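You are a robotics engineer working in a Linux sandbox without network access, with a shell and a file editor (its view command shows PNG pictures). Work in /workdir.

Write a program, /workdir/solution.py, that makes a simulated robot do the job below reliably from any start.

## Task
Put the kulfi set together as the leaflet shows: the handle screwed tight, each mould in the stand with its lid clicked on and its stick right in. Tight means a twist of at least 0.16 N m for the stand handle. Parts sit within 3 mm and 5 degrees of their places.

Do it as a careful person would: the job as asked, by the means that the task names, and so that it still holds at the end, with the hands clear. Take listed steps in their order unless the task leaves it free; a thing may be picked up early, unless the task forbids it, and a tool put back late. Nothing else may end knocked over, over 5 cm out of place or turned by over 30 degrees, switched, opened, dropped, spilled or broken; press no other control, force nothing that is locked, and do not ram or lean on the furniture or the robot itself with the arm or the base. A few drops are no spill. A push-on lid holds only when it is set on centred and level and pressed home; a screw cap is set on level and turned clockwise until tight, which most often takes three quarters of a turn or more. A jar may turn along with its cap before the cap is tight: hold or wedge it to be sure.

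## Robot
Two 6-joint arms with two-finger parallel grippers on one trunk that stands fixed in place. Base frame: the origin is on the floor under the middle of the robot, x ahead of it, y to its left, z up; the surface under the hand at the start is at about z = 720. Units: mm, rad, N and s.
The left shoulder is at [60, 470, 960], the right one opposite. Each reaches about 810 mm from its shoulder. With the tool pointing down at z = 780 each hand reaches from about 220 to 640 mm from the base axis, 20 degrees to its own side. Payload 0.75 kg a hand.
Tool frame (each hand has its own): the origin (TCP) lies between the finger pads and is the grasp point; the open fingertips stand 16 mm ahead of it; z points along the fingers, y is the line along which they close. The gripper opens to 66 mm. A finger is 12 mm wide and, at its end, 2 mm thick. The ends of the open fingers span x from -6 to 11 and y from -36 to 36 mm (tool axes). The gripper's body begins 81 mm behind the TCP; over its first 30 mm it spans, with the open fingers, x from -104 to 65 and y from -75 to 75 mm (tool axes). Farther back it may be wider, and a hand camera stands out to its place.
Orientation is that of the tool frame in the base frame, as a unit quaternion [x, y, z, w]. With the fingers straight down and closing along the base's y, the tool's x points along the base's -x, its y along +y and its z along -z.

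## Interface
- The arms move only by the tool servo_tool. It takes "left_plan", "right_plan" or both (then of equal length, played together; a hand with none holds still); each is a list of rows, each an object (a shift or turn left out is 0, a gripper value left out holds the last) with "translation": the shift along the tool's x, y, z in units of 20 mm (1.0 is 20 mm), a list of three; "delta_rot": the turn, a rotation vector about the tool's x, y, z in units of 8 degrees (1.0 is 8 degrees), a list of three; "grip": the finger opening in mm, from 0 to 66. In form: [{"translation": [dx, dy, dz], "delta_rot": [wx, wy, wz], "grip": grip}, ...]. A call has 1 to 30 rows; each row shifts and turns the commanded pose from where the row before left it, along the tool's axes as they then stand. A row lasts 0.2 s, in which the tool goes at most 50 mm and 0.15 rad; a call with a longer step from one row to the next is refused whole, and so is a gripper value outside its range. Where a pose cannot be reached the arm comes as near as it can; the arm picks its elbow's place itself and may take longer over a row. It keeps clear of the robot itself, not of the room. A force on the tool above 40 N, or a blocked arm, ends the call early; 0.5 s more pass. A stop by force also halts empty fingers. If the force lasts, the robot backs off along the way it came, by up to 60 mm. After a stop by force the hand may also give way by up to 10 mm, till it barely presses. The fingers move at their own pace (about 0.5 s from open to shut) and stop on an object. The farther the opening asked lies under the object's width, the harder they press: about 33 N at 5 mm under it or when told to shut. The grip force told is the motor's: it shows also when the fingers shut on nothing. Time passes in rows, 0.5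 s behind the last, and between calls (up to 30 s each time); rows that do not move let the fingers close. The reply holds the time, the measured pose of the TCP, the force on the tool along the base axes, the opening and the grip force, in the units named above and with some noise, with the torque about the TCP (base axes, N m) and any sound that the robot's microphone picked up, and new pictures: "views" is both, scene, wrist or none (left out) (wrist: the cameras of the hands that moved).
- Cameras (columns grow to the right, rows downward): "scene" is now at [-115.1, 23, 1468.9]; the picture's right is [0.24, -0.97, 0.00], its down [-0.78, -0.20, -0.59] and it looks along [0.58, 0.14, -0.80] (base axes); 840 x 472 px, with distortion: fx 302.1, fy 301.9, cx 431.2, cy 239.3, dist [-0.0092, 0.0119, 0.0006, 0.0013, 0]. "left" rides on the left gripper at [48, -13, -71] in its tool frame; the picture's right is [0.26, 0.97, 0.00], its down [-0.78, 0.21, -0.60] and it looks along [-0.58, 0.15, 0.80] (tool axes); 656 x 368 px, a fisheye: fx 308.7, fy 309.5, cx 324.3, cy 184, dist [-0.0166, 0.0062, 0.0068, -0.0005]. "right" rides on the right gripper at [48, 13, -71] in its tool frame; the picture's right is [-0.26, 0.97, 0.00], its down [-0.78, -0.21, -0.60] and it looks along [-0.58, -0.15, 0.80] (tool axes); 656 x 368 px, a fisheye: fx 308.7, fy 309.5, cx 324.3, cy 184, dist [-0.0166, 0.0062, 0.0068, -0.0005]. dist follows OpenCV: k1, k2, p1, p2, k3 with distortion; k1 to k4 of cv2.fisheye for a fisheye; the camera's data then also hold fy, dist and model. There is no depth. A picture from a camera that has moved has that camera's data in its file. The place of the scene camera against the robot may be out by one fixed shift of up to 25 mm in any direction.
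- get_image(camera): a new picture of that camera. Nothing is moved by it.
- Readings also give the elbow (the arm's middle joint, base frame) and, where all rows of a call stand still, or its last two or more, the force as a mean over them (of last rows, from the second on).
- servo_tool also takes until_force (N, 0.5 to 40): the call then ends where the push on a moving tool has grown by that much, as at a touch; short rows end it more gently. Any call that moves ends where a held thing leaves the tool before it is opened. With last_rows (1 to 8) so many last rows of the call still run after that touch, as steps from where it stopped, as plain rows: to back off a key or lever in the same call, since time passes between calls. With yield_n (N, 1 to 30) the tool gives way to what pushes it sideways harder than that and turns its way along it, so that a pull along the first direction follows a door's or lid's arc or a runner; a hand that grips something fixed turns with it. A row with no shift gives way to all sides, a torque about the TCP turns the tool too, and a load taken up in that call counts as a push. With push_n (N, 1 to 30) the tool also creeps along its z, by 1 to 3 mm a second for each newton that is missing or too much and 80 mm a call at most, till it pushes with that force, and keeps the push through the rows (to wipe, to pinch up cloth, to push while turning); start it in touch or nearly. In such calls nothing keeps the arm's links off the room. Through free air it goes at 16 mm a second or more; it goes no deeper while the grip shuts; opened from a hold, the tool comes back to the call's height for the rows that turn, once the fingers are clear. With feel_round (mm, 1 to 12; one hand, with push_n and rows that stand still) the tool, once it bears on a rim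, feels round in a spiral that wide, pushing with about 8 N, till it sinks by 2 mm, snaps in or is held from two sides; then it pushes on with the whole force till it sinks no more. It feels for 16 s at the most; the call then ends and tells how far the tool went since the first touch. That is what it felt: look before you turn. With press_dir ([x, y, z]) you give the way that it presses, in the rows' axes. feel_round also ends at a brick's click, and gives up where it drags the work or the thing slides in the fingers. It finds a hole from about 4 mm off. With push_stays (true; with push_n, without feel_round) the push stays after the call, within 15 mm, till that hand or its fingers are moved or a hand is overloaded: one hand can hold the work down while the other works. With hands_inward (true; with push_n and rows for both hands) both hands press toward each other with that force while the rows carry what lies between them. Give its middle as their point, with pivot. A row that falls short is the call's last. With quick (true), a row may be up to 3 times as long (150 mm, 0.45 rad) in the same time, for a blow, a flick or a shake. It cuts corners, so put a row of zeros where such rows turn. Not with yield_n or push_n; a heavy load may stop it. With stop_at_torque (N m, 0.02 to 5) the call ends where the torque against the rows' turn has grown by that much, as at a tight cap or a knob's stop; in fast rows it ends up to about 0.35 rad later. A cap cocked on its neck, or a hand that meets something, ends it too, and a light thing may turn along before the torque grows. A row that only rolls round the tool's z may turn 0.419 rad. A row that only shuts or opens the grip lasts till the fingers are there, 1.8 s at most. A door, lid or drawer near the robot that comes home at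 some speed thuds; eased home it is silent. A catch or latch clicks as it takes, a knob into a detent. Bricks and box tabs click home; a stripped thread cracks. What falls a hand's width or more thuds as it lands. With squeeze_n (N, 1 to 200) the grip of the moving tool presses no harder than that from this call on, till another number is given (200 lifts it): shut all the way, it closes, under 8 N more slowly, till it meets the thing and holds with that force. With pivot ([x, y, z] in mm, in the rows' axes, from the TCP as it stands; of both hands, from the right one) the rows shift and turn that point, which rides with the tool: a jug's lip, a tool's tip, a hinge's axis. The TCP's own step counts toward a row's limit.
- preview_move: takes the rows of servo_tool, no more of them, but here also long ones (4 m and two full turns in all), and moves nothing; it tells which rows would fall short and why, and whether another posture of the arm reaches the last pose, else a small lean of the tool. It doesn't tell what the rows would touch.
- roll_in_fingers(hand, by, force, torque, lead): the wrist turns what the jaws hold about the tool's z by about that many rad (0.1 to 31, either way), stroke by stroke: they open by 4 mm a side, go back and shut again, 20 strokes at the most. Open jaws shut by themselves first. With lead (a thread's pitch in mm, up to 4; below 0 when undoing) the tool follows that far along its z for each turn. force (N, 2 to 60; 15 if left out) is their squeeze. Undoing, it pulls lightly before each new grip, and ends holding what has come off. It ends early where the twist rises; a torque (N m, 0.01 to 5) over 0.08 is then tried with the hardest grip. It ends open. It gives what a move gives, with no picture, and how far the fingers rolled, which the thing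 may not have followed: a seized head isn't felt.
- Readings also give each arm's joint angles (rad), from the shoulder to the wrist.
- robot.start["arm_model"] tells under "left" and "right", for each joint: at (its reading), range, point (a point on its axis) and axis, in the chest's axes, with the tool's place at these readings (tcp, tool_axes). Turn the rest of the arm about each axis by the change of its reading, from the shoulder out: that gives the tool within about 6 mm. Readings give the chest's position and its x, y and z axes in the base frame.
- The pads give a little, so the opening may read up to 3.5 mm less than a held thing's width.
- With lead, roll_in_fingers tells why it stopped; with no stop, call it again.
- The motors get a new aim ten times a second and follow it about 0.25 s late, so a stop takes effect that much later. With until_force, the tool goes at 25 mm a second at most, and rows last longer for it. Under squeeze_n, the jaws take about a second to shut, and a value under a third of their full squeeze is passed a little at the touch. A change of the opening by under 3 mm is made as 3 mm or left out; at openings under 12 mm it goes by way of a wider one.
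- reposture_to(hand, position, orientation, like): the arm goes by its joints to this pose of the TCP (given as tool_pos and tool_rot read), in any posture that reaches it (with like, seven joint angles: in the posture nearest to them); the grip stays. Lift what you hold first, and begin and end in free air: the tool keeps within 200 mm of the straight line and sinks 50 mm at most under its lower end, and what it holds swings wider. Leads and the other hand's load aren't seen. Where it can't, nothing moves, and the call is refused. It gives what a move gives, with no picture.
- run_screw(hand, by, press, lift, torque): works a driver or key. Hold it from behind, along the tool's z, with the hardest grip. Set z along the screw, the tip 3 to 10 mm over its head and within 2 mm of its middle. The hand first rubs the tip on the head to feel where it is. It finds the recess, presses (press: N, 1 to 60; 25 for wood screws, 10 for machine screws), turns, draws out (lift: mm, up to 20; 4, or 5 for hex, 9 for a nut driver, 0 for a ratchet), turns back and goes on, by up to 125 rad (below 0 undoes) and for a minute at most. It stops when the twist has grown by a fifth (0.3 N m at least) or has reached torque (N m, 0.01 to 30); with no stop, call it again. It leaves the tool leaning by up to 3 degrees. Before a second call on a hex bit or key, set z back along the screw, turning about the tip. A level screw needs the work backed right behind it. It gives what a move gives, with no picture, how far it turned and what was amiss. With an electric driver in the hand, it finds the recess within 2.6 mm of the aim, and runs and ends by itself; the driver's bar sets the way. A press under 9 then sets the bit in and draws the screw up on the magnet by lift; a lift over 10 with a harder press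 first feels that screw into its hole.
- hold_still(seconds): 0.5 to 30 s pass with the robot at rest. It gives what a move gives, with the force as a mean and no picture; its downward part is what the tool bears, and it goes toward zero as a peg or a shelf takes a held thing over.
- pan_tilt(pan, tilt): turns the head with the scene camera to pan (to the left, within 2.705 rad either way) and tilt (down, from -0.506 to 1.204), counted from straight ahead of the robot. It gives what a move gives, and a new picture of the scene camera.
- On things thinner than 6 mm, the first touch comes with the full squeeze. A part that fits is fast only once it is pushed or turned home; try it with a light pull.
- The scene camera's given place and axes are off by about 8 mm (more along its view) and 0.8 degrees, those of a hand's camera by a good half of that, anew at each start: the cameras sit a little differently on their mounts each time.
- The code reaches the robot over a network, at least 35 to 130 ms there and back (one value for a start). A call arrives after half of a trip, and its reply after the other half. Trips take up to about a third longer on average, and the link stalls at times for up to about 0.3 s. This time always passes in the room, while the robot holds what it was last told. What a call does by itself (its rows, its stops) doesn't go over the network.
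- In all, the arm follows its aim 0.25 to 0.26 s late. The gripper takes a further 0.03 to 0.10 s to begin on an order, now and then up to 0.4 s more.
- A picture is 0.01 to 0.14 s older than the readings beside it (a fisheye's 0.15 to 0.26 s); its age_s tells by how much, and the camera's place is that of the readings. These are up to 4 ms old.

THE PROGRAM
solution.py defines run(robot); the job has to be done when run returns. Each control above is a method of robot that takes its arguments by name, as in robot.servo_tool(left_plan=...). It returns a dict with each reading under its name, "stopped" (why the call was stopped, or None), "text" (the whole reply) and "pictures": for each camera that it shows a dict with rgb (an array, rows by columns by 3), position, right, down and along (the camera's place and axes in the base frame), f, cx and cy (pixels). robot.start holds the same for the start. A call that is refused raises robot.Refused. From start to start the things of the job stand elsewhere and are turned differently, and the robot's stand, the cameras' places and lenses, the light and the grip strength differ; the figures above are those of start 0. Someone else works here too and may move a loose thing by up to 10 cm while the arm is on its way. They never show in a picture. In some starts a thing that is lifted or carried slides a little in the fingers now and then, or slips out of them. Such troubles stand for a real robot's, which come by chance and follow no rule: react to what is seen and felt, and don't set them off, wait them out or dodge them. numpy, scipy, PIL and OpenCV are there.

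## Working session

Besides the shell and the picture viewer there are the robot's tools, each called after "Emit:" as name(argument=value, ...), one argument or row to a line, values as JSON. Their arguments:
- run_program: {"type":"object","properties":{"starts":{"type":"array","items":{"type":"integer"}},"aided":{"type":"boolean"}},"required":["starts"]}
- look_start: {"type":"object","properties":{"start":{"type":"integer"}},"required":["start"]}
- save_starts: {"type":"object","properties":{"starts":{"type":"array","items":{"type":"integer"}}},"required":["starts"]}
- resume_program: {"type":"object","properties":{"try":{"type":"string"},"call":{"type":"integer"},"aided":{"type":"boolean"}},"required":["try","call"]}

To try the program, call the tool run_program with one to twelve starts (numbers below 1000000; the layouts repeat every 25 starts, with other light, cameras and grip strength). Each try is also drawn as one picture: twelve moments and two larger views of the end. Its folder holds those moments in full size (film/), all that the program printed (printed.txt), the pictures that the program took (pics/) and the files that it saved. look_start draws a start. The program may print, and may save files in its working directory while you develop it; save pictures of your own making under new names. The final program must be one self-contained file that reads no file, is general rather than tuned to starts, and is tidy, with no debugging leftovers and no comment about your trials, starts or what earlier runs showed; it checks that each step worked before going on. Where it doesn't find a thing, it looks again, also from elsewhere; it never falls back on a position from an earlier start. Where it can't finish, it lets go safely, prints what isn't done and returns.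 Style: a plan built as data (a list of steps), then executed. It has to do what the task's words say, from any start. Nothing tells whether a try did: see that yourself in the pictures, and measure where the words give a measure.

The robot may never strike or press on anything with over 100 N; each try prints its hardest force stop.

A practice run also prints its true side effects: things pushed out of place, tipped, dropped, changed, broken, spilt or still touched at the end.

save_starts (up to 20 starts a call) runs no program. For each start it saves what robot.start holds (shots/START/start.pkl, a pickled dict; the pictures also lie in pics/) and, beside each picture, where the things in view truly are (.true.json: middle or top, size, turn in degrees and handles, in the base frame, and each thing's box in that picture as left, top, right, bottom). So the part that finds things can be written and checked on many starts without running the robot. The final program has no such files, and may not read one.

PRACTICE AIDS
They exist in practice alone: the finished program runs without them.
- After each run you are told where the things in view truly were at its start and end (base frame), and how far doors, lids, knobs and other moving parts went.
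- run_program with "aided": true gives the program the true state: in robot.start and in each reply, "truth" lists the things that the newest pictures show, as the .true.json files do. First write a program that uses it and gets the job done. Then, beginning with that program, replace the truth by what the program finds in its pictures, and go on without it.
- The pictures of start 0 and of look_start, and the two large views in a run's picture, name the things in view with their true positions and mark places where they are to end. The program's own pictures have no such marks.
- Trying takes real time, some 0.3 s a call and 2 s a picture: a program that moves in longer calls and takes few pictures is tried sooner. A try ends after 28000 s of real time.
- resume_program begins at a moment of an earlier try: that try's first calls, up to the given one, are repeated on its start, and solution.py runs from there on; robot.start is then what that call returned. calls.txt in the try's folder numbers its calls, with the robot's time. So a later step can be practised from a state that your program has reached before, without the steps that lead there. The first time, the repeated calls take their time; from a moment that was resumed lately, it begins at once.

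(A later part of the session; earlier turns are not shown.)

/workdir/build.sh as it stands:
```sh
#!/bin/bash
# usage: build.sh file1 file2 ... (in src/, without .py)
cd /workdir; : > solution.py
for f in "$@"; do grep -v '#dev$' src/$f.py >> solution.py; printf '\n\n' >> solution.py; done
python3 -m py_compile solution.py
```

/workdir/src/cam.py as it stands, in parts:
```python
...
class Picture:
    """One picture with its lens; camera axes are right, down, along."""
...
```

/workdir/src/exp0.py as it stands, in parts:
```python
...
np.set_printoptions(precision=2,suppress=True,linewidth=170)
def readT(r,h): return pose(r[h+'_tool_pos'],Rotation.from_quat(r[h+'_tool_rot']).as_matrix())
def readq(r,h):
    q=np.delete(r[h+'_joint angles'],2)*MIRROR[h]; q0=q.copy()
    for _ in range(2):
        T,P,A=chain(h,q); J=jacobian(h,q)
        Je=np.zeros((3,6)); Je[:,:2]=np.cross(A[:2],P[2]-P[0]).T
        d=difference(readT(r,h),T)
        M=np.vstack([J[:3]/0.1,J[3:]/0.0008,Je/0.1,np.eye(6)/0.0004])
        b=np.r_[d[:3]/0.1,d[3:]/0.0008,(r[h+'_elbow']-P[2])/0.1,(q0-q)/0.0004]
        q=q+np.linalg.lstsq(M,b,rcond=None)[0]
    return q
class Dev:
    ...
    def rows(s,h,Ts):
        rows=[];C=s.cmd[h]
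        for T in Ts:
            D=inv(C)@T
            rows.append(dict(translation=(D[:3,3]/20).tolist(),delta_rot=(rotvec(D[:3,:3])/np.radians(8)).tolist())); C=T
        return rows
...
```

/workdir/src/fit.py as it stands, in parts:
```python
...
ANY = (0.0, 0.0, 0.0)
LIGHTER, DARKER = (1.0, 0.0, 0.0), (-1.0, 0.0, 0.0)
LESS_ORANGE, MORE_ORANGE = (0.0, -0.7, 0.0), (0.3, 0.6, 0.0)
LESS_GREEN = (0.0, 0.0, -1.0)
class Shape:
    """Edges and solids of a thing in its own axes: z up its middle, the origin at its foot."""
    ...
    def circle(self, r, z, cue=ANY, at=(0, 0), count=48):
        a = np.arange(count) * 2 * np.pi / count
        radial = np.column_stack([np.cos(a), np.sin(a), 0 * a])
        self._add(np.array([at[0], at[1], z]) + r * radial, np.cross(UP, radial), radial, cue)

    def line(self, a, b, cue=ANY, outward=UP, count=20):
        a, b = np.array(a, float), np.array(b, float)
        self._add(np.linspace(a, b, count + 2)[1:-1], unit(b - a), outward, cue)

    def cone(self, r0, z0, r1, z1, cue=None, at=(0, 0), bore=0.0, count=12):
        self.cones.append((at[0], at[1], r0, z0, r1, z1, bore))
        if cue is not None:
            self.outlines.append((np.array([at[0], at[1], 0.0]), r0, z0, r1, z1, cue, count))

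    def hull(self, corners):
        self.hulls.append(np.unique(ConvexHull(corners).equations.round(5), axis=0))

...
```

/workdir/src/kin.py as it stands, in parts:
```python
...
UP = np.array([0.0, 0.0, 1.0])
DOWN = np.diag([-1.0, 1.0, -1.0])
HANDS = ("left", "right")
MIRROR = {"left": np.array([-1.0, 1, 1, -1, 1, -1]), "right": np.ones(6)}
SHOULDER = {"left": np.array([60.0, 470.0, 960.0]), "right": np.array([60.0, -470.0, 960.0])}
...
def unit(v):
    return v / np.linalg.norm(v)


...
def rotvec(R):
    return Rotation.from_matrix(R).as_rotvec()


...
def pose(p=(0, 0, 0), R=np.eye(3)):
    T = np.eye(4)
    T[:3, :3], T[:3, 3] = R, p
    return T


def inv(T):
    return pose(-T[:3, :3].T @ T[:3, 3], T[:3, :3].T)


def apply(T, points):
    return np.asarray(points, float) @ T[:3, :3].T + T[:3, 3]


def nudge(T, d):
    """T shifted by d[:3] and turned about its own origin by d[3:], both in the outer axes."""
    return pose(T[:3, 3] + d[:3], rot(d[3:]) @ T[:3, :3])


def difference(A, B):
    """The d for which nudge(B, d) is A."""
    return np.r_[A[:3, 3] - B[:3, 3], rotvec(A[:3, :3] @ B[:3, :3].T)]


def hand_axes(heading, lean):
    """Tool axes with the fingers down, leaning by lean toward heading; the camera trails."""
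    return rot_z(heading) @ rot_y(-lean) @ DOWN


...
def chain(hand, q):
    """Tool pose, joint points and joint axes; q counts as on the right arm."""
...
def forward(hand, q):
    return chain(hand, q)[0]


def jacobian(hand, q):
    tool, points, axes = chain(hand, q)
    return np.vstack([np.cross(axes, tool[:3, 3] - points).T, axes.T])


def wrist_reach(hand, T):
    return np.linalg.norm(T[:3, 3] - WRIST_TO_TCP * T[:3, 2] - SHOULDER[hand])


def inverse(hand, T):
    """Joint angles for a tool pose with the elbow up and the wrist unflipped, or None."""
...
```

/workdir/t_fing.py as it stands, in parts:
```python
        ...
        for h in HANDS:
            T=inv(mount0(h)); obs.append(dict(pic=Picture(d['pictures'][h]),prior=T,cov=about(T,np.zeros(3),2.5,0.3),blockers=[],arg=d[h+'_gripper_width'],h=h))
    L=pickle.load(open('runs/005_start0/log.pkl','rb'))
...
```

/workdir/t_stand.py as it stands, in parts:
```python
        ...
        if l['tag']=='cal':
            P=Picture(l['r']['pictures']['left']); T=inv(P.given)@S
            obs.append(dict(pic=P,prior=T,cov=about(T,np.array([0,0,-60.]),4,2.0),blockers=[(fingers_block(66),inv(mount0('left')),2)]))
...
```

```bash
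cd /workdir
cat > src/shapes.py <<'E'
from fit import *  #dev
# ---------------------------------------------------------------- the things and the hand, in mm

PLATE, PLATE_TOP = 73.2, 6.1
RING_SPACING, RING_RADIUS, RING_TOP = 60.0, 23.7, 53.8
HUB_TOP, STUD_TOP = 53.6, 68.0
SEATS = [RING_SPACING * np.array([np.cos(a), np.sin(a), 0]) for a in np.radians([45, 135, 225, 315])]


def stand_shape():
    s = Shape()
    corners = [unit(seat) * PLATE * np.sqrt(2) for seat in SEATS]
    for i, seat in enumerate(SEATS):
        a, b, at = corners[i], corners[i - 1], seat[:2]
        s.line(a + PLATE_TOP * UP, b + PLATE_TOP * UP, count=36)
        for r, z in ((RING_RADIUS, RING_TOP), (RING_RADIUS, 48.3), (19.5, RING_TOP), (18.15, 48.3)):
            s.circle(r, z, at=at, count=40)
        s.cone(RING_RADIUS, 48.3, RING_RADIUS, RING_TOP, at=at, bore=19.5)
        s.circle(16.0, 9.0, at=at, count=20)
        s.circle(13.0, 9.0, at=at, count=20)
        s.cone(16.0, PLATE_TOP, 16.0, 9.0, at=at, bore=13.0)
        out = unit(seat)
        sides = [k * 3.85 * np.cross(UP, out) + z * UP for k in (1, -1) for z in (49.6, 52.0)]
        for side in sides:
            s.line(12 * out + side, 36 * out + side, count=5)
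        s.hull([r * out + side for r in (0, 37) for side in sides])
    s.hull(corners + [c + PLATE_TOP * UP for c in corners])
    s.cone(11.0, PLATE_TOP, 11.0, HUB_TOP, ANY, count=8)
    s.circle(11.0, HUB_TOP, count=20)
    s.cone(3.0, HUB_TOP, 3.0, STUD_TOP, ANY, count=4)
    s.circle(3.0, STUD_TOP, count=12)
    return s


def finger_points(points, width, side):
    return (np.array(points, float) + (0, width / 2, 0)) * (1, side, 1)


def finger_edges(width):
    """The ridges of both fingers that a hand camera sees against the room, in tool axes."""
    s = Shape()
    for side in (1, -1):
        far_tip, far, tip, outer_tip, outer, inner, back = corners = finger_points(
            [(-3.5, 0.2, 17), (-25.3, 6.2, -45), (6.6, 0.2, 17), (6.6, 1.9, 17), (16.8, 23.2, -33),
             (16.3, 3.3, -33), (-25.3, 25, -45)], width, side)
        s.line(far_tip, far, LIGHTER, (-1, -side, 0), 24)
        s.line(outer_tip, outer, LIGHTER, (1, side, 1), 24)
        s.line(far_tip, tip, LIGHTER, (0, -side, 1), 8)
        s.line(tip, outer_tip, LIGHTER, (0, 0, 1), 2)
        s.hull(corners)
    return s


def finger_solids(width):
    s = Shape()
    for side in (1, -1):
        s.hull(finger_points([(-3.5, 0, 17), (6.6, 0, 17), (-3.5, 2, 17), (6.6, 2, 17), (-25, 6, -45),
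                              (-25, 28, -45), (18, 25, -38), (17, 3.5, -38)], width, side))
        s.hull(finger_points([(x, y, z) for x, z, out in ((18, -37, 25), (25, -44, 27), (27, -55, 29), (20, -80, 42),
                                                          (-28, -80, 42), (-22, -37, 25)) for y in (4, out)],
                             width, side))
    return s
E
cat > src/parts.py <<'E'
from shapes import *  #dev
MOULD_P=dict(r0=12.5,r1=21,ri=19.8,h=90)
def mould_shape(p=MOULD_P,arg=None):
    s=Shape(); s.cone(p['r0'],0,p['r1'],p['h'],ANY,count=12)
    s.circle(p['r1'],p['h'],DARKER); s.circle(p['ri'],p['h'],LIGHTER); s.circle(p['r0'],0,count=16)
    return s
LID_P=dict(r=24.5,h=14,rb=8,hb=22,rh=4)
def lid_shape(p=LID_P,arg=None):
    s=Shape(); s.cone(p['r'],0,p['r'],p['h'],LESS_ORANGE,count=3); s.circle(p['r'],0,LESS_ORANGE); s.circle(p['r'],p['h'])
    s.cone(p['rb'],p['h'],p['rb'],p['hb']); s.circle(p['rb'],p['hb'],count=20); s.circle(p['rb'],p['h'],count=20); s.circle(p['rh'],p['hb'],MORE_ORANGE,count=16)
    return s
STICK_P=dict(r=3,rg=6.5,z=70,h=114)
def stick_shape(p=STICK_P,arg=None):
    s=Shape(); s.cone(p['r'],0,p['r'],p['z'],LESS_GREEN,count=16); s.cone(p['rg'],p['z'],p['rg'],p['h'],LESS_GREEN)
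    s.circle(p['rg'],p['h'],LESS_GREEN,count=16); s.circle(p['rg'],p['z'],LESS_GREEN,count=16); s.circle(p['r'],0,LESS_GREEN,count=12)
    return s
HANDLE_P=dict(rs=9,hs=18,rr=4,hc=23,rk=14,zk=111,h=129)
def handle_shape(p=HANDLE_P,arg=None):
    s=Shape(); s.cone(p['rs'],0,p['rs'],p['hs'],ANY,count=4); s.circle(p['rs'],0,count=16); s.circle(p['rs'],p['hs'],count=24)
    s.cone(p['rr'],p['hs'],p['rr'],p['zk'],ANY,count=14); s.cone(p['rk'],p['zk'],p['rk'],p['h'],LIGHTER,count=4)
    s.circle(p['rk'],p['h'],LIGHTER,count=32); s.circle(p['rk'],p['zk'],LIGHTER,count=32)
    return s
E
cat > src/world.py <<'E'
from parts import *  #dev
# ---------------------------------------------------------------- one estimate of everything

TABLE_Z = 720.0
FIXED = np.array([0.02, 0.02, 0.02, 1e-4, 1e-4, 1e-4])
JOINT_OFFSET = np.array([0.02, 0.02, 0.025, 0.045, 0.045, 0.045])
JOINT_FLEX = np.array([1e-5, 0.001, 0.002, 0.005, 0.005, 1e-5])
JOINT_SLACK = np.array([0.0007, 0.0007, 0.001, 0.0015, 0.0015, 0.0015])


def carried(offset):
    """How a pose at offset from a frame's origin changes when that frame is nudged."""
    A = np.eye(6)
    A[:3, 3:] = np.cross(np.eye(3), offset).T
    return A


def turned(R):
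    return np.kron(np.eye(2), R)


def gravity_torques(hand, q):
    tool, points, axes = chain(hand, q)
    shoulder, elbow, wrist = points[1:4]
    masses = ((0.8, shoulder + 0.7 * (elbow - shoulder), 2), (0.75, elbow + 0.6 * (wrist - elbow), 3),
              (0.9, wrist + 90 * tool[:3, 2], 6))
    torques = np.zeros(6)
    for mass, centre, count in masses:
        torques[:count] += (np.cross(centre - points, -9.81e-3 * mass * UP) * axes).sum(1)[:count]
    return torques


class Frame:
    """A pose on a parent frame whose error is part of the estimate."""

    def __init__(self, world, parent, T, sigma):
        self.world, self.parent, self.T = world, parent, T
        self.slots = world.add(self, sigma)

    def shift(self, d):
        self.T = nudge(self.T, d)

    def place(self):
        """The pose in the base frame and its derivative by all errors of the estimate."""
        above, J = self.parent.place() if self.parent else (np.eye(4), np.zeros((6, len(self.world.cov))))
        T = above @ self.T
        J = carried(T[:3, 3] - above[:3, 3]) @ J
        J[:, self.slots] += turned(above[:3, :3])
        return T, J

    @property
    def at(self):
        return self.parent.at @ self.T if self.parent else self.T

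    def loosen(self, sigma):
        self.world.cov[self.slots, self.slots] += np.diag(np.square(sigma))

    def reset(self, parent, T, sigma):
        self.parent, self.T = parent, T
        self.world.cov[self.slots, :] = self.world.cov[:, self.slots] = 0
        self.loosen(sigma)

    def attach(self, parent, sigma):
        """Ride on another frame from now on, with sigma of new doubt."""
        self.T, J = self.world.relative(parent, self)
        self.parent = parent
        change = np.eye(len(self.world.cov))
        change[self.slots] = J
        self.world.cov = change @ self.world.cov @ change.T
        self.loosen(sigma)


class Tool:
    """Where a tool truly is: the joint readings plus offsets, flex under weight and a wandering rest."""

    def __init__(self, world, hand, q):
        self.world, self.hand, self.q = world, hand, q
        self.errors = np.zeros(18)
        self.slots = world.add(self, np.r_[JOINT_OFFSET, JOINT_FLEX, JOINT_SLACK])

    def shift(self, d):
        self.errors += d

    def error_terms(self, q):
        return np.hstack([np.eye(6), np.diag(gravity_torques(self.hand, q)), np.eye(6)])

    def true_joints(self, q):
        return q + self.error_terms(q) @ self.errors

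    def motor_joints(self, T):
        q = inverse(self.hand, T)
        return None if q is None else q - self.error_terms(q) @ self.errors

    @property
    def at(self):
        return forward(self.hand, self.true_joints(self.q))

    def place(self):
        q = self.true_joints(self.q)
        J = np.zeros((6, len(self.world.cov)))
        J[:, self.slots] = jacobian(self.hand, q) @ self.error_terms(self.q)
        return forward(self.hand, q), J

    def moved_to(self, q):
        kept = np.exp(-np.linalg.norm(q - self.q) / 0.6 - 0.01)
        slack = slice(self.slots.stop - 6, self.slots.stop)
        self.q = q
        self.errors[12:] *= kept
        self.world.cov[slack, :] *= kept
        self.world.cov[:, slack] *= kept
        self.world.cov[slack, slack] += (1 - kept ** 2) * np.diag(JOINT_SLACK ** 2)


class World:
    """A Kalman filter over the arms' and cameras' errors and the places of all things."""

    def __init__(self):
        self.cov = np.zeros((0, 0))
        self.members = []
        self.table = Frame(self, None, pose([0, 0, TABLE_Z]), np.r_[0.01, 0.01, 3.0, 5e-4, 5e-4, 1e-5])

    def add(self, member, sigma):
        n = len(self.cov)
        self.cov = np.pad(self.cov, (0, len(sigma)))
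        self.cov[n:, n:] = np.diag(np.square(sigma))
        self.members.append(member)
        return slice(n, n + len(sigma))

    def relative(self, viewer, frame):
        """The pose of frame in the viewer's axes and its derivative."""
        (V, Jv), (T, Jt) = viewer.place(), frame.place()
        return inv(V) @ T, turned(V[:3, :3].T) @ (Jt - carried(T[:3, 3] - V[:3, 3]) @ Jv)

    def learn(self, J, expected_cov, change, information):
        """Take in that a pose with derivative J was best explained after the given change."""
        stiffness = np.linalg.inv(expected_cov)
        gain = self.cov @ J.T @ stiffness
        step = gain @ change
        for member in self.members:
            member.shift(step[member.slots])
        self.cov = self.cov - gain @ (expected_cov - np.linalg.inv(stiffness + information)) @ gain.T
        self.cov = (self.cov + self.cov.T) / 2

    def expect(self, camera, frame):
        T, J = self.relative(camera, frame)
        ray, distance = unit(T[:3, 3]), np.linalg.norm(T[:3, 3])
        floor = np.diag([(0.05 + 0.0005 * distance) ** 2] * 3 + [0.002 ** 2] * 3)
        floor[:3, :3] += np.outer(ray, ray) * (0.003 * distance) ** 2
        return T, J, J @ self.cov @ J.T + floor
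E
cat > src/arm.py <<'E'
from world import *  #dev
# ---------------------------------------------------------------- moving a soft arm exactly

FRICTION = np.array([0.0045, 0.0135, 0.0095, 0.003, 0.004, 0.0035])
SAG = np.array([0.0, -0.004, 0.0, 0.0, 0.002, 0.0])
STILL = np.array([0.0005, 0.0006, 0.0008, 0.0012, 0.0012, 0.004])
OPEN = 66.0


class Trouble(Exception):
    """A step did not go as it should."""


def read_joints(reply, hand):
    """Joint angles, refined with the finer readings of the tool's and the elbow's places."""
    read = np.delete(reply[hand + "_joint angles"], 2) * MIRROR[hand]
    tool = pose(reply[hand + "_tool_pos"], Rotation.from_quat(reply[hand + "_tool_rot"]).as_matrix())
    T, points, axes = chain(hand, read)
    weight = np.repeat([10.0, 1250.0], 3)
    elbow = np.zeros((3, 6))
    elbow[:, :2] = np.cross(axes[:2], points[2] - points[0]).T
    A = np.vstack([jacobian(hand, read) * weight[:, None], 10 * elbow, 2500 * np.eye(6)])
    b = np.r_[difference(tool, T) * weight, 10 * (reply[hand + "_elbow"] - points[2]), np.zeros(6)]
    return read + np.linalg.lstsq(A, b, rcond=None)[0]


def between(A, B, step=25.0, turn=0.1):
    """Evenly spaced poses from just after A to B."""
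    d = difference(B, A)
    n = int(max(1, np.ceil(np.linalg.norm(d[:3]) / step), np.ceil(np.linalg.norm(d[3:]) / turn)))
    return [nudge(A, d * (i + 1) / n) for i in range(n)]


class Arm:
    """One arm. Each joint sticks until its aim leads it far enough, so the aim is given that lead."""

    def __init__(self, robot, world, hand, on_reply):
        self.robot, self.hand, self.on_reply = robot, hand, on_reply
        self.tool = Tool(world, hand, read_joints(robot.start, hand))
        self.aim = forward(hand, self.tool.q)
        self.lead = {1: SAG + FRICTION, -1: SAG - FRICTION}
        self.width = robot.start[hand + "_gripper_width"]
        mount = inv(self.aim) @ Picture(robot.start["pictures"][hand]).given
        self.camera = Frame(world, self.tool, mount, np.repeat([3.8, 0.006], 3))
        self.held = None
        self.reply = robot.start

    @property
    def at(self):
        return self.tool.at

    def read(self, reply):
        self.tool.moved_to(read_joints(reply, self.hand))
        self.width = reply[self.hand + "_gripper_width"]
        self.reply = reply

    def send(self, aims, rest=1, grip=None, **options):
        """Play tool aims as rows, split where a row or a call would be too long."""
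        rows, aim = [], self.aim
        for target in aims:
            for T in between(aim, target, 45.0, 0.14):
                step = inv(aim) @ T
                rows.append({"translation": (step[:3, 3] / 20).tolist(),
                             "delta_rot": (rotvec(step[:3, :3]) / np.radians(8)).tolist()})
                aim = T
        rows += [{"translation": [0.0, 0.0, 0.0]} for _ in range(rest)]
        if grip is not None:
            rows[0]["grip"] = float(np.clip(grip, 0, OPEN))
        for first in range(0, len(rows), 30):
            reply = self.robot.servo_tool(**{self.hand + "_plan": rows[first:first + 30]}, **options)
            self.on_reply(reply)
            if reply["stopped"]:
                print("  stop:", reply["stopped"])  #dev
                self.aim = forward(self.hand, self.tool.q)
                return reply
        self.aim = aim
        return reply

    def track(self, joints, extra=0.0, **options):
        """Follow joint angles with the friction's lead added; learn that lead from the result."""
        start = last = self.tool.q
        way, aims = np.zeros(6), []
        for q in joints:
            moving = np.abs(q - last) > STILL
            turning = moving & (np.sign(q - last) != way)
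            way = np.where(moving, np.sign(q - last), way)
            lead = np.select([way > 0, way < 0], [self.lead[1], self.lead[-1]], (self.lead[1] + self.lead[-1]) / 2)
            if turning[:3].any() and np.abs(q - last).max() > 0.004:
                aims.append(forward(self.hand, last + lead))
            last = np.where(moving, q, last)
            aims.append(forward(self.hand, last + lead + extra))
        reply = self.send(aims, **options)
        self.last_move = (start, last, way, lead)
        return reply

    def learn_lead(self):
        start, goal, way, lead = self.last_move
        short = goal - self.tool.q
        for i in np.flatnonzero(way):
            change = np.clip(0.8 * short[i], -0.012, 0.012)
            if abs(self.tool.q[i] - start[i]) < STILL[i]:
                change += 0.15 * way[i] * FRICTION[i]
            self.lead[way[i]][i] += change
            self.lead[-way[i]][i] += 0.3 * change
        middle = (self.lead[1] + self.lead[-1]) / 2
        half = np.clip((self.lead[1] - self.lead[-1]) / 2, 0.3 * FRICTION, 2 * FRICTION)
        self.lead = {1: middle + half, -1: middle - half}

    def joints_for(self, poses):
        joints = [self.tool.motor_joints(T) for T in poses]
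        if any(q is None for q in joints):
            raise Trouble("a place is out of the %s arm's reach" % self.hand)
        return joints

    def move(self, target, step=25.0, free=True, **options):
        """Straight to a true tool pose."""
        reply = self.track(self.joints_for(between(self.at, target, step)), **options)
        if free and not reply["stopped"]:
            self.learn_lead()
        return reply

    def settle(self, target, point=(0, 0, 0), within=(0.5, 1.0, 0.012), tries=6):
        """Bring a point of the tool to where target has it, within (across, up, angle)."""
        for _ in range(tries):
            miss = apply(target, point) - apply(self.at, point)
            angle = np.linalg.norm(difference(target, self.at)[3:])
            if np.hypot(miss[0], miss[1]) < within[0] and abs(miss[2]) < within[1] and angle < within[2]:
                return True
            self.move(target, rest=2)
        return False
E
cat > src/exp2.py <<'E'
import pickle
np.set_printoptions(precision=2,suppress=True,linewidth=170)
def run(robot):
    W=World(); arms={}; log=[]
    def on(r):
        for a in arms.values(): a.read(r)
    for h in HANDS: arms[h]=Arm(robot,W,h,on)
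    rng=np.random.default_rng(0)
    def snap(h,tag):
        r=robot.get_image(camera=h); log.append(dict(tag=tag,h=h,pic=r['pictures'][h],q=arms[h].tool.q,w=arms[h].width))
    try:
        A=arms['left']; tip=np.array([0,0,100.])
        for k in range(8):
            T=pose([440,200,930]+rng.normal(size=3)*[30,30,5],hand_axes(rng.uniform(-1.5,0.5),rng.uniform(0,0.3)))
            for j in range(3):
                errs=[]
                for i in range(4):
                    A.move(T,rest=2); errs.append(apply(A.at,tip)-apply(T,tip))
                print(k,j,np.ravel(errs).round(1),(difference(A.at,T)[3:]*1e3).round(0))
                T=nudge(T,np.r_[rng.normal(size=2)*1.5,0 if j==0 else -12,0,0,0])
            print('   lead',A.lead[1]*1e3,A.lead[-1]*1e3)
        q=A.tool.q.copy(); T=forward('left',q)
        r=robot.reposture_to(hand='left',position=T[:3,3].tolist(),orientation=Rotation.from_matrix(T[:3,:3]).as_quat().tolist()); on(r); A.aim=T
        print('reposture',r['time'],(A.tool.q-q)*1e3)
        def views(h,C,n,dist,zmin,lean):
            A=arms[h]; k=0; s=1 if h=='left' else -1
            cam=np.array([47,-13*s,-71.]); view=unit(np.array([-0.58,0.15*s,1.1]))
            for _ in range(3000):
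                az=np.arctan2(C[1]-SHOULDER[h][1],C[0]-60)
                R=hand_axes(az+rng.uniform(-1.0,1.0),rng.uniform(*lean)); T=pose(C-R@(cam+view*rng.uniform(*dist)),R)
                low=min(apply(T,p)[2] for p in((0,0,17),(65,0,-60),(30,70,-80),(30,-70,-80)))
                if low<zmin or inverse(h,T) is None or wrist_reach(h,T)>590 or T[0,3]>620: continue
                try: A.move(T,rest=3)
                except Trouble: continue
                snap(h,'view'); k+=1
                if k==n: break
        for h,p in (('left',[466,189,900]),):
            A.move(pose(p,DOWN),rest=3); snap(h,'view')
        views('left',np.array([466,189,760.]),4,(190,260),860,(-0.1,0.5))
        views('left',np.array([540,377,790.]),7,(140,230),865,(-0.1,0.7))
        views('left',np.array([392,331,780.]),7,(130,200),858,(-0.1,0.6))
        A.move(pose([350,420,980],DOWN))
        B=arms['right']; B.move(pose([400,-50,930],hand_axes(0.9,0.3)))
        views('right',np.array([466,130,760.]),4,(220,300),860,(0.2,0.7))
        views('right',np.array([545,-55,795.]),7,(130,220),852,(0.1,0.8))
        B.move(pose([380,-50,880],hand_axes(0.9,0.3)))
        views('right',np.array([400,4,735.]),7,(110,190),765,(0.0,0.6))
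    finally: pickle.dump(log,open('log.pkl','wb'))
E
./build.sh kin cam fit shapes parts world arm exp2
```

```text
(no output)
```

Emit:
run_program(
  starts=[0],
)

```text
start 0: the program ran to its end; ended at 263 s after 174 calls; force stops 0; side effects: none; picture: runs/006_start0/film.png
truly, at the start (base frame, mm): kulfi stand middle [466.0, 189.0, 754.0], turned -113.0 degrees; kulfi mould middle [270.0, 291.0, 765.0], turned 1.0 degrees; kulfi stick middle [603.0, 35.0, 785.0], turned -121.0 degrees; kulfi mould middle [276.0, 373.0, 765.0], turned 137.0 degrees; kulfi stick middle [578.0, -8.0, 785.0], turned -121.0 degrees; kulfi mould middle [392.0, 331.0, 765.0], turned -141.0 degrees; kulfi stick middle [552.0, -51.0, 785.0], turned -121.0 degrees; kulfi mould middle [349.0, 504.0, 765.0], turned 122.0 degrees; kulfi stick middle [525.0, -92.0, 785.0], turned -121.0 degrees; mould lid middle [269.0, 37.0, 731.0], turned -55.0 degrees; mould lid middle [286.0, -73.0, 731.0], turned -88.0 degrees; mould lid middle [400.0, 4.0, 731.0], turned -97.0 degrees; mould lid middle [412.0, -134.0, 731.0], turned -80.0 degrees; stand handle middle [540.0, 377.0, 785.0], turned -69.0 degrees; stick block middle [565.0, -28.0, 740.0], turned -121.0 degrees
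truly, at the end (base frame, mm): kulfi stand middle [466.0, 189.0, 754.0], turned -113.0 degrees; kulfi mould middle [270.0, 291.0, 765.0], turned 1.0 degrees; kulfi stick middle [603.0, 35.0, 785.0], turned -121.0 degrees; kulfi mould middle [276.0, 373.0, 765.0], turned 137.0 degrees; kulfi stick middle [578.0, -8.0, 785.0], turned -121.0 degrees; kulfi mould middle [392.0, 331.0, 765.0], turned -141.0 degrees; kulfi stick middle [552.0, -51.0, 785.0], turned -121.0 degrees; kulfi mould middle [349.0, 504.0, 765.0], turned 122.0 degrees; kulfi stick middle [525.0, -92.0, 785.0], turned -121.0 degrees; mould lid middle [269.0, 37.0, 731.0], turned -55.0 degrees; mould lid middle [286.0, -73.0, 731.0], turned -88.0 degrees; mould lid middle [400.0, 4.0, 731.0], turned -97.0 degrees; mould lid middle [412.0, -134.0, 731.0], turned -80.0 degrees; stand handle middle [540.0, 377.0, 785.0], turned -69.0 degrees; stick block middle [565.0, -28.0, 740.0], turned -121.0 degrees; leaflet middle [800.0, 110.0, 853.0], turned -87.0 degrees
2  1.4  0.6  0.7 -0.8 -0.1 -0.6 -0.4] [-2.  1.  2.]
   lead [ 4.02  4.95  9.05 -5.53  0.41  4.56] [ -3.18 -19.65  -6.35  -9.31  -3.59  -2.85]
1 0 [-0.3  0.7 -0.7  0.   0.3 -1.1  0.4 -0.  -0.9  0.5 -0.3  0.3] [-1. -1.  2.]
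1 1 [-1.1  0.9 -0.4 -0.6 -0.7  0.3  0.8 -1.5  0.5  0.3  0.4  0.4] [-1.  1. -2.]
1 2 [-1.3  0.9 -0.8 -0.2 -0.  -0.7  0.6 -0.6 -0.1  0.1 -0.3 -0.6] [ 1.  1. -3.]
   lead [ 5.15  2.19 11.18 -8.92 -4.03  9.11] [ -2.96 -24.14  -2.08 -13.36  -8.45  -4.89]
2 0 [ 0.  -0.6  4.1 -1.4  1.  -1.2  0.6  0.8 -0.6 -0.7  0.1  0.4] [ 1.  0. -1.]
2 1 [ 1.5 -0.4  1.2 -0.1 -0.5  0.7 -0.4 -0.5 -0.6 -1.1 -0.2 -0.1] [ 3.  2. -3.]
2 2 [ 1.1  0.5  1.5  0.3 -0.6 -1.3  0.5  0.7  0.3  0.7  0.4  0.2] [ 2. -2.  3.]
   lead [ 5.17  6.5   3.66 -7.94 -1.9  10.76] [ -1.79 -15.8   -6.24 -15.9   -4.3   -3.24]
3 0 [-0.8  0.4 -0.4 -0.5 -0.  -0.7 -0.5 -1.3  0.1  0.7  0.3  0.4] [ 3. -0. -2.]
3 1 [-0.4 -1.4  0.3 -1.   1.6 -1.   1.5 -0.9  1.2 -1.1  0.3 -0.7] [2. 5. 1.]
3 2 [-2.1  0.6 -0.3 -1.  -0.1 -0.5  0.4 -0.2  0.3  1.1 -0.3  0.3] [-0. -5. -0.]
   lead [ 3.24  5.66  8.83 -9.83 -1.73 10.56] [ -2.09 -17.64  -8.96 -11.63 -11.82   6.41]
4 0 [ 0.2 -1.4  0.9  0.2 -1.3  0.2 -1.2  0.4  0.3  0.9 -0.8 -2.2] [-3.  0. -5.]
4 1 [-0.4 -1.  -0.4 -1.2  0.4 -0.4  0.   0.4 -0.3 -0.1  0.1 -0.3] [ 1.  0. -2.]
4 2 [ 0.6 -0.2  0.3  0.3 -0.2 -0.1 -0.1 -0.1 -0.4  0.4  1.  -0.5] [ 3. -0. -2.]
   lead [ 7.77  3.81  6.41 -6.34 -0.4   8.13] [ -2.74 -22.36  -7.45 -10.99  -4.54  -1.72]
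5 0 [ 0.2  0.6  1.9  0.3  0.2  0.  -1.1  0.5  0.3 -0.1 -0.1 -0.9] [ 0.  1. -1.]
5 1 [ 0.5  0.4  1.7  0.7 -2.7  1.1 -0.2  0.3 -1.3 -0.9  0.4 -1.3] [ 1.  2. -0.]
5 2 [ 1.7  0.3  0.9 -0.7 -0.6 -0.2 -0.1 -0.6 -0.  -0.7 -0.3 -0.5] [0. 3. 1.]
   lead [ 3.5   6.98  1.96 -5.79  0.84  6.94] [ -2.39 -15.49  -8.56  -8.93  -2.18   0.64]
6 0 [ 1.1  0.2 -0.4  1.  -0.1 -0.4 -0.   0.2  1.7 -0.3  0.2 -0.7] [-1. -2. -1.]
6 1 [-1.7 -0.7 -0.  -0.  -1.   1.   1.1 -0.3  0.7  1.2 -0.1  0.1] [-0. -4. -4.]
6 2 [-1.1 -1.2 -1.1  1.  -0.1  1.2 -1.1  0.8 -1.1 -1.1  0.6 -1.1] [ 0.  3. -1.]
   lead [ 3.67 10.68  2.94 -4.96  0.98  7.72] [ -3.38 -17.74  -9.82  -7.95  -3.48  -2.43]
7 0 [-0.5  0.5 -0.3  0.2  0.1 -0.7  0.5  0.   0.9 -1.   0.  -1.3] [ 2.  3. -1.]
7 1 [-0.3  0.7  0.1  0.6  0.1  0.2 -2.   0.7 -2.8 -0.8  1.  -0.3] [ 2.  2. -4.]
7 2 [ 0.5 -0.2  0.3  0.4 -0.5 -0.4  0.4 -0.5  0.4 -0.1 -0.2  0.3] [-0. -0. -1.]
   lead [ 5.01  8.04  4.39 -7.66  0.44  8.94] [ -3.46 -15.69 -10.34 -12.65  -3.47  -0.53]
reposture 139.6 [ 0.21  6.51  1.84 -0.11  1.81  0.03]
```

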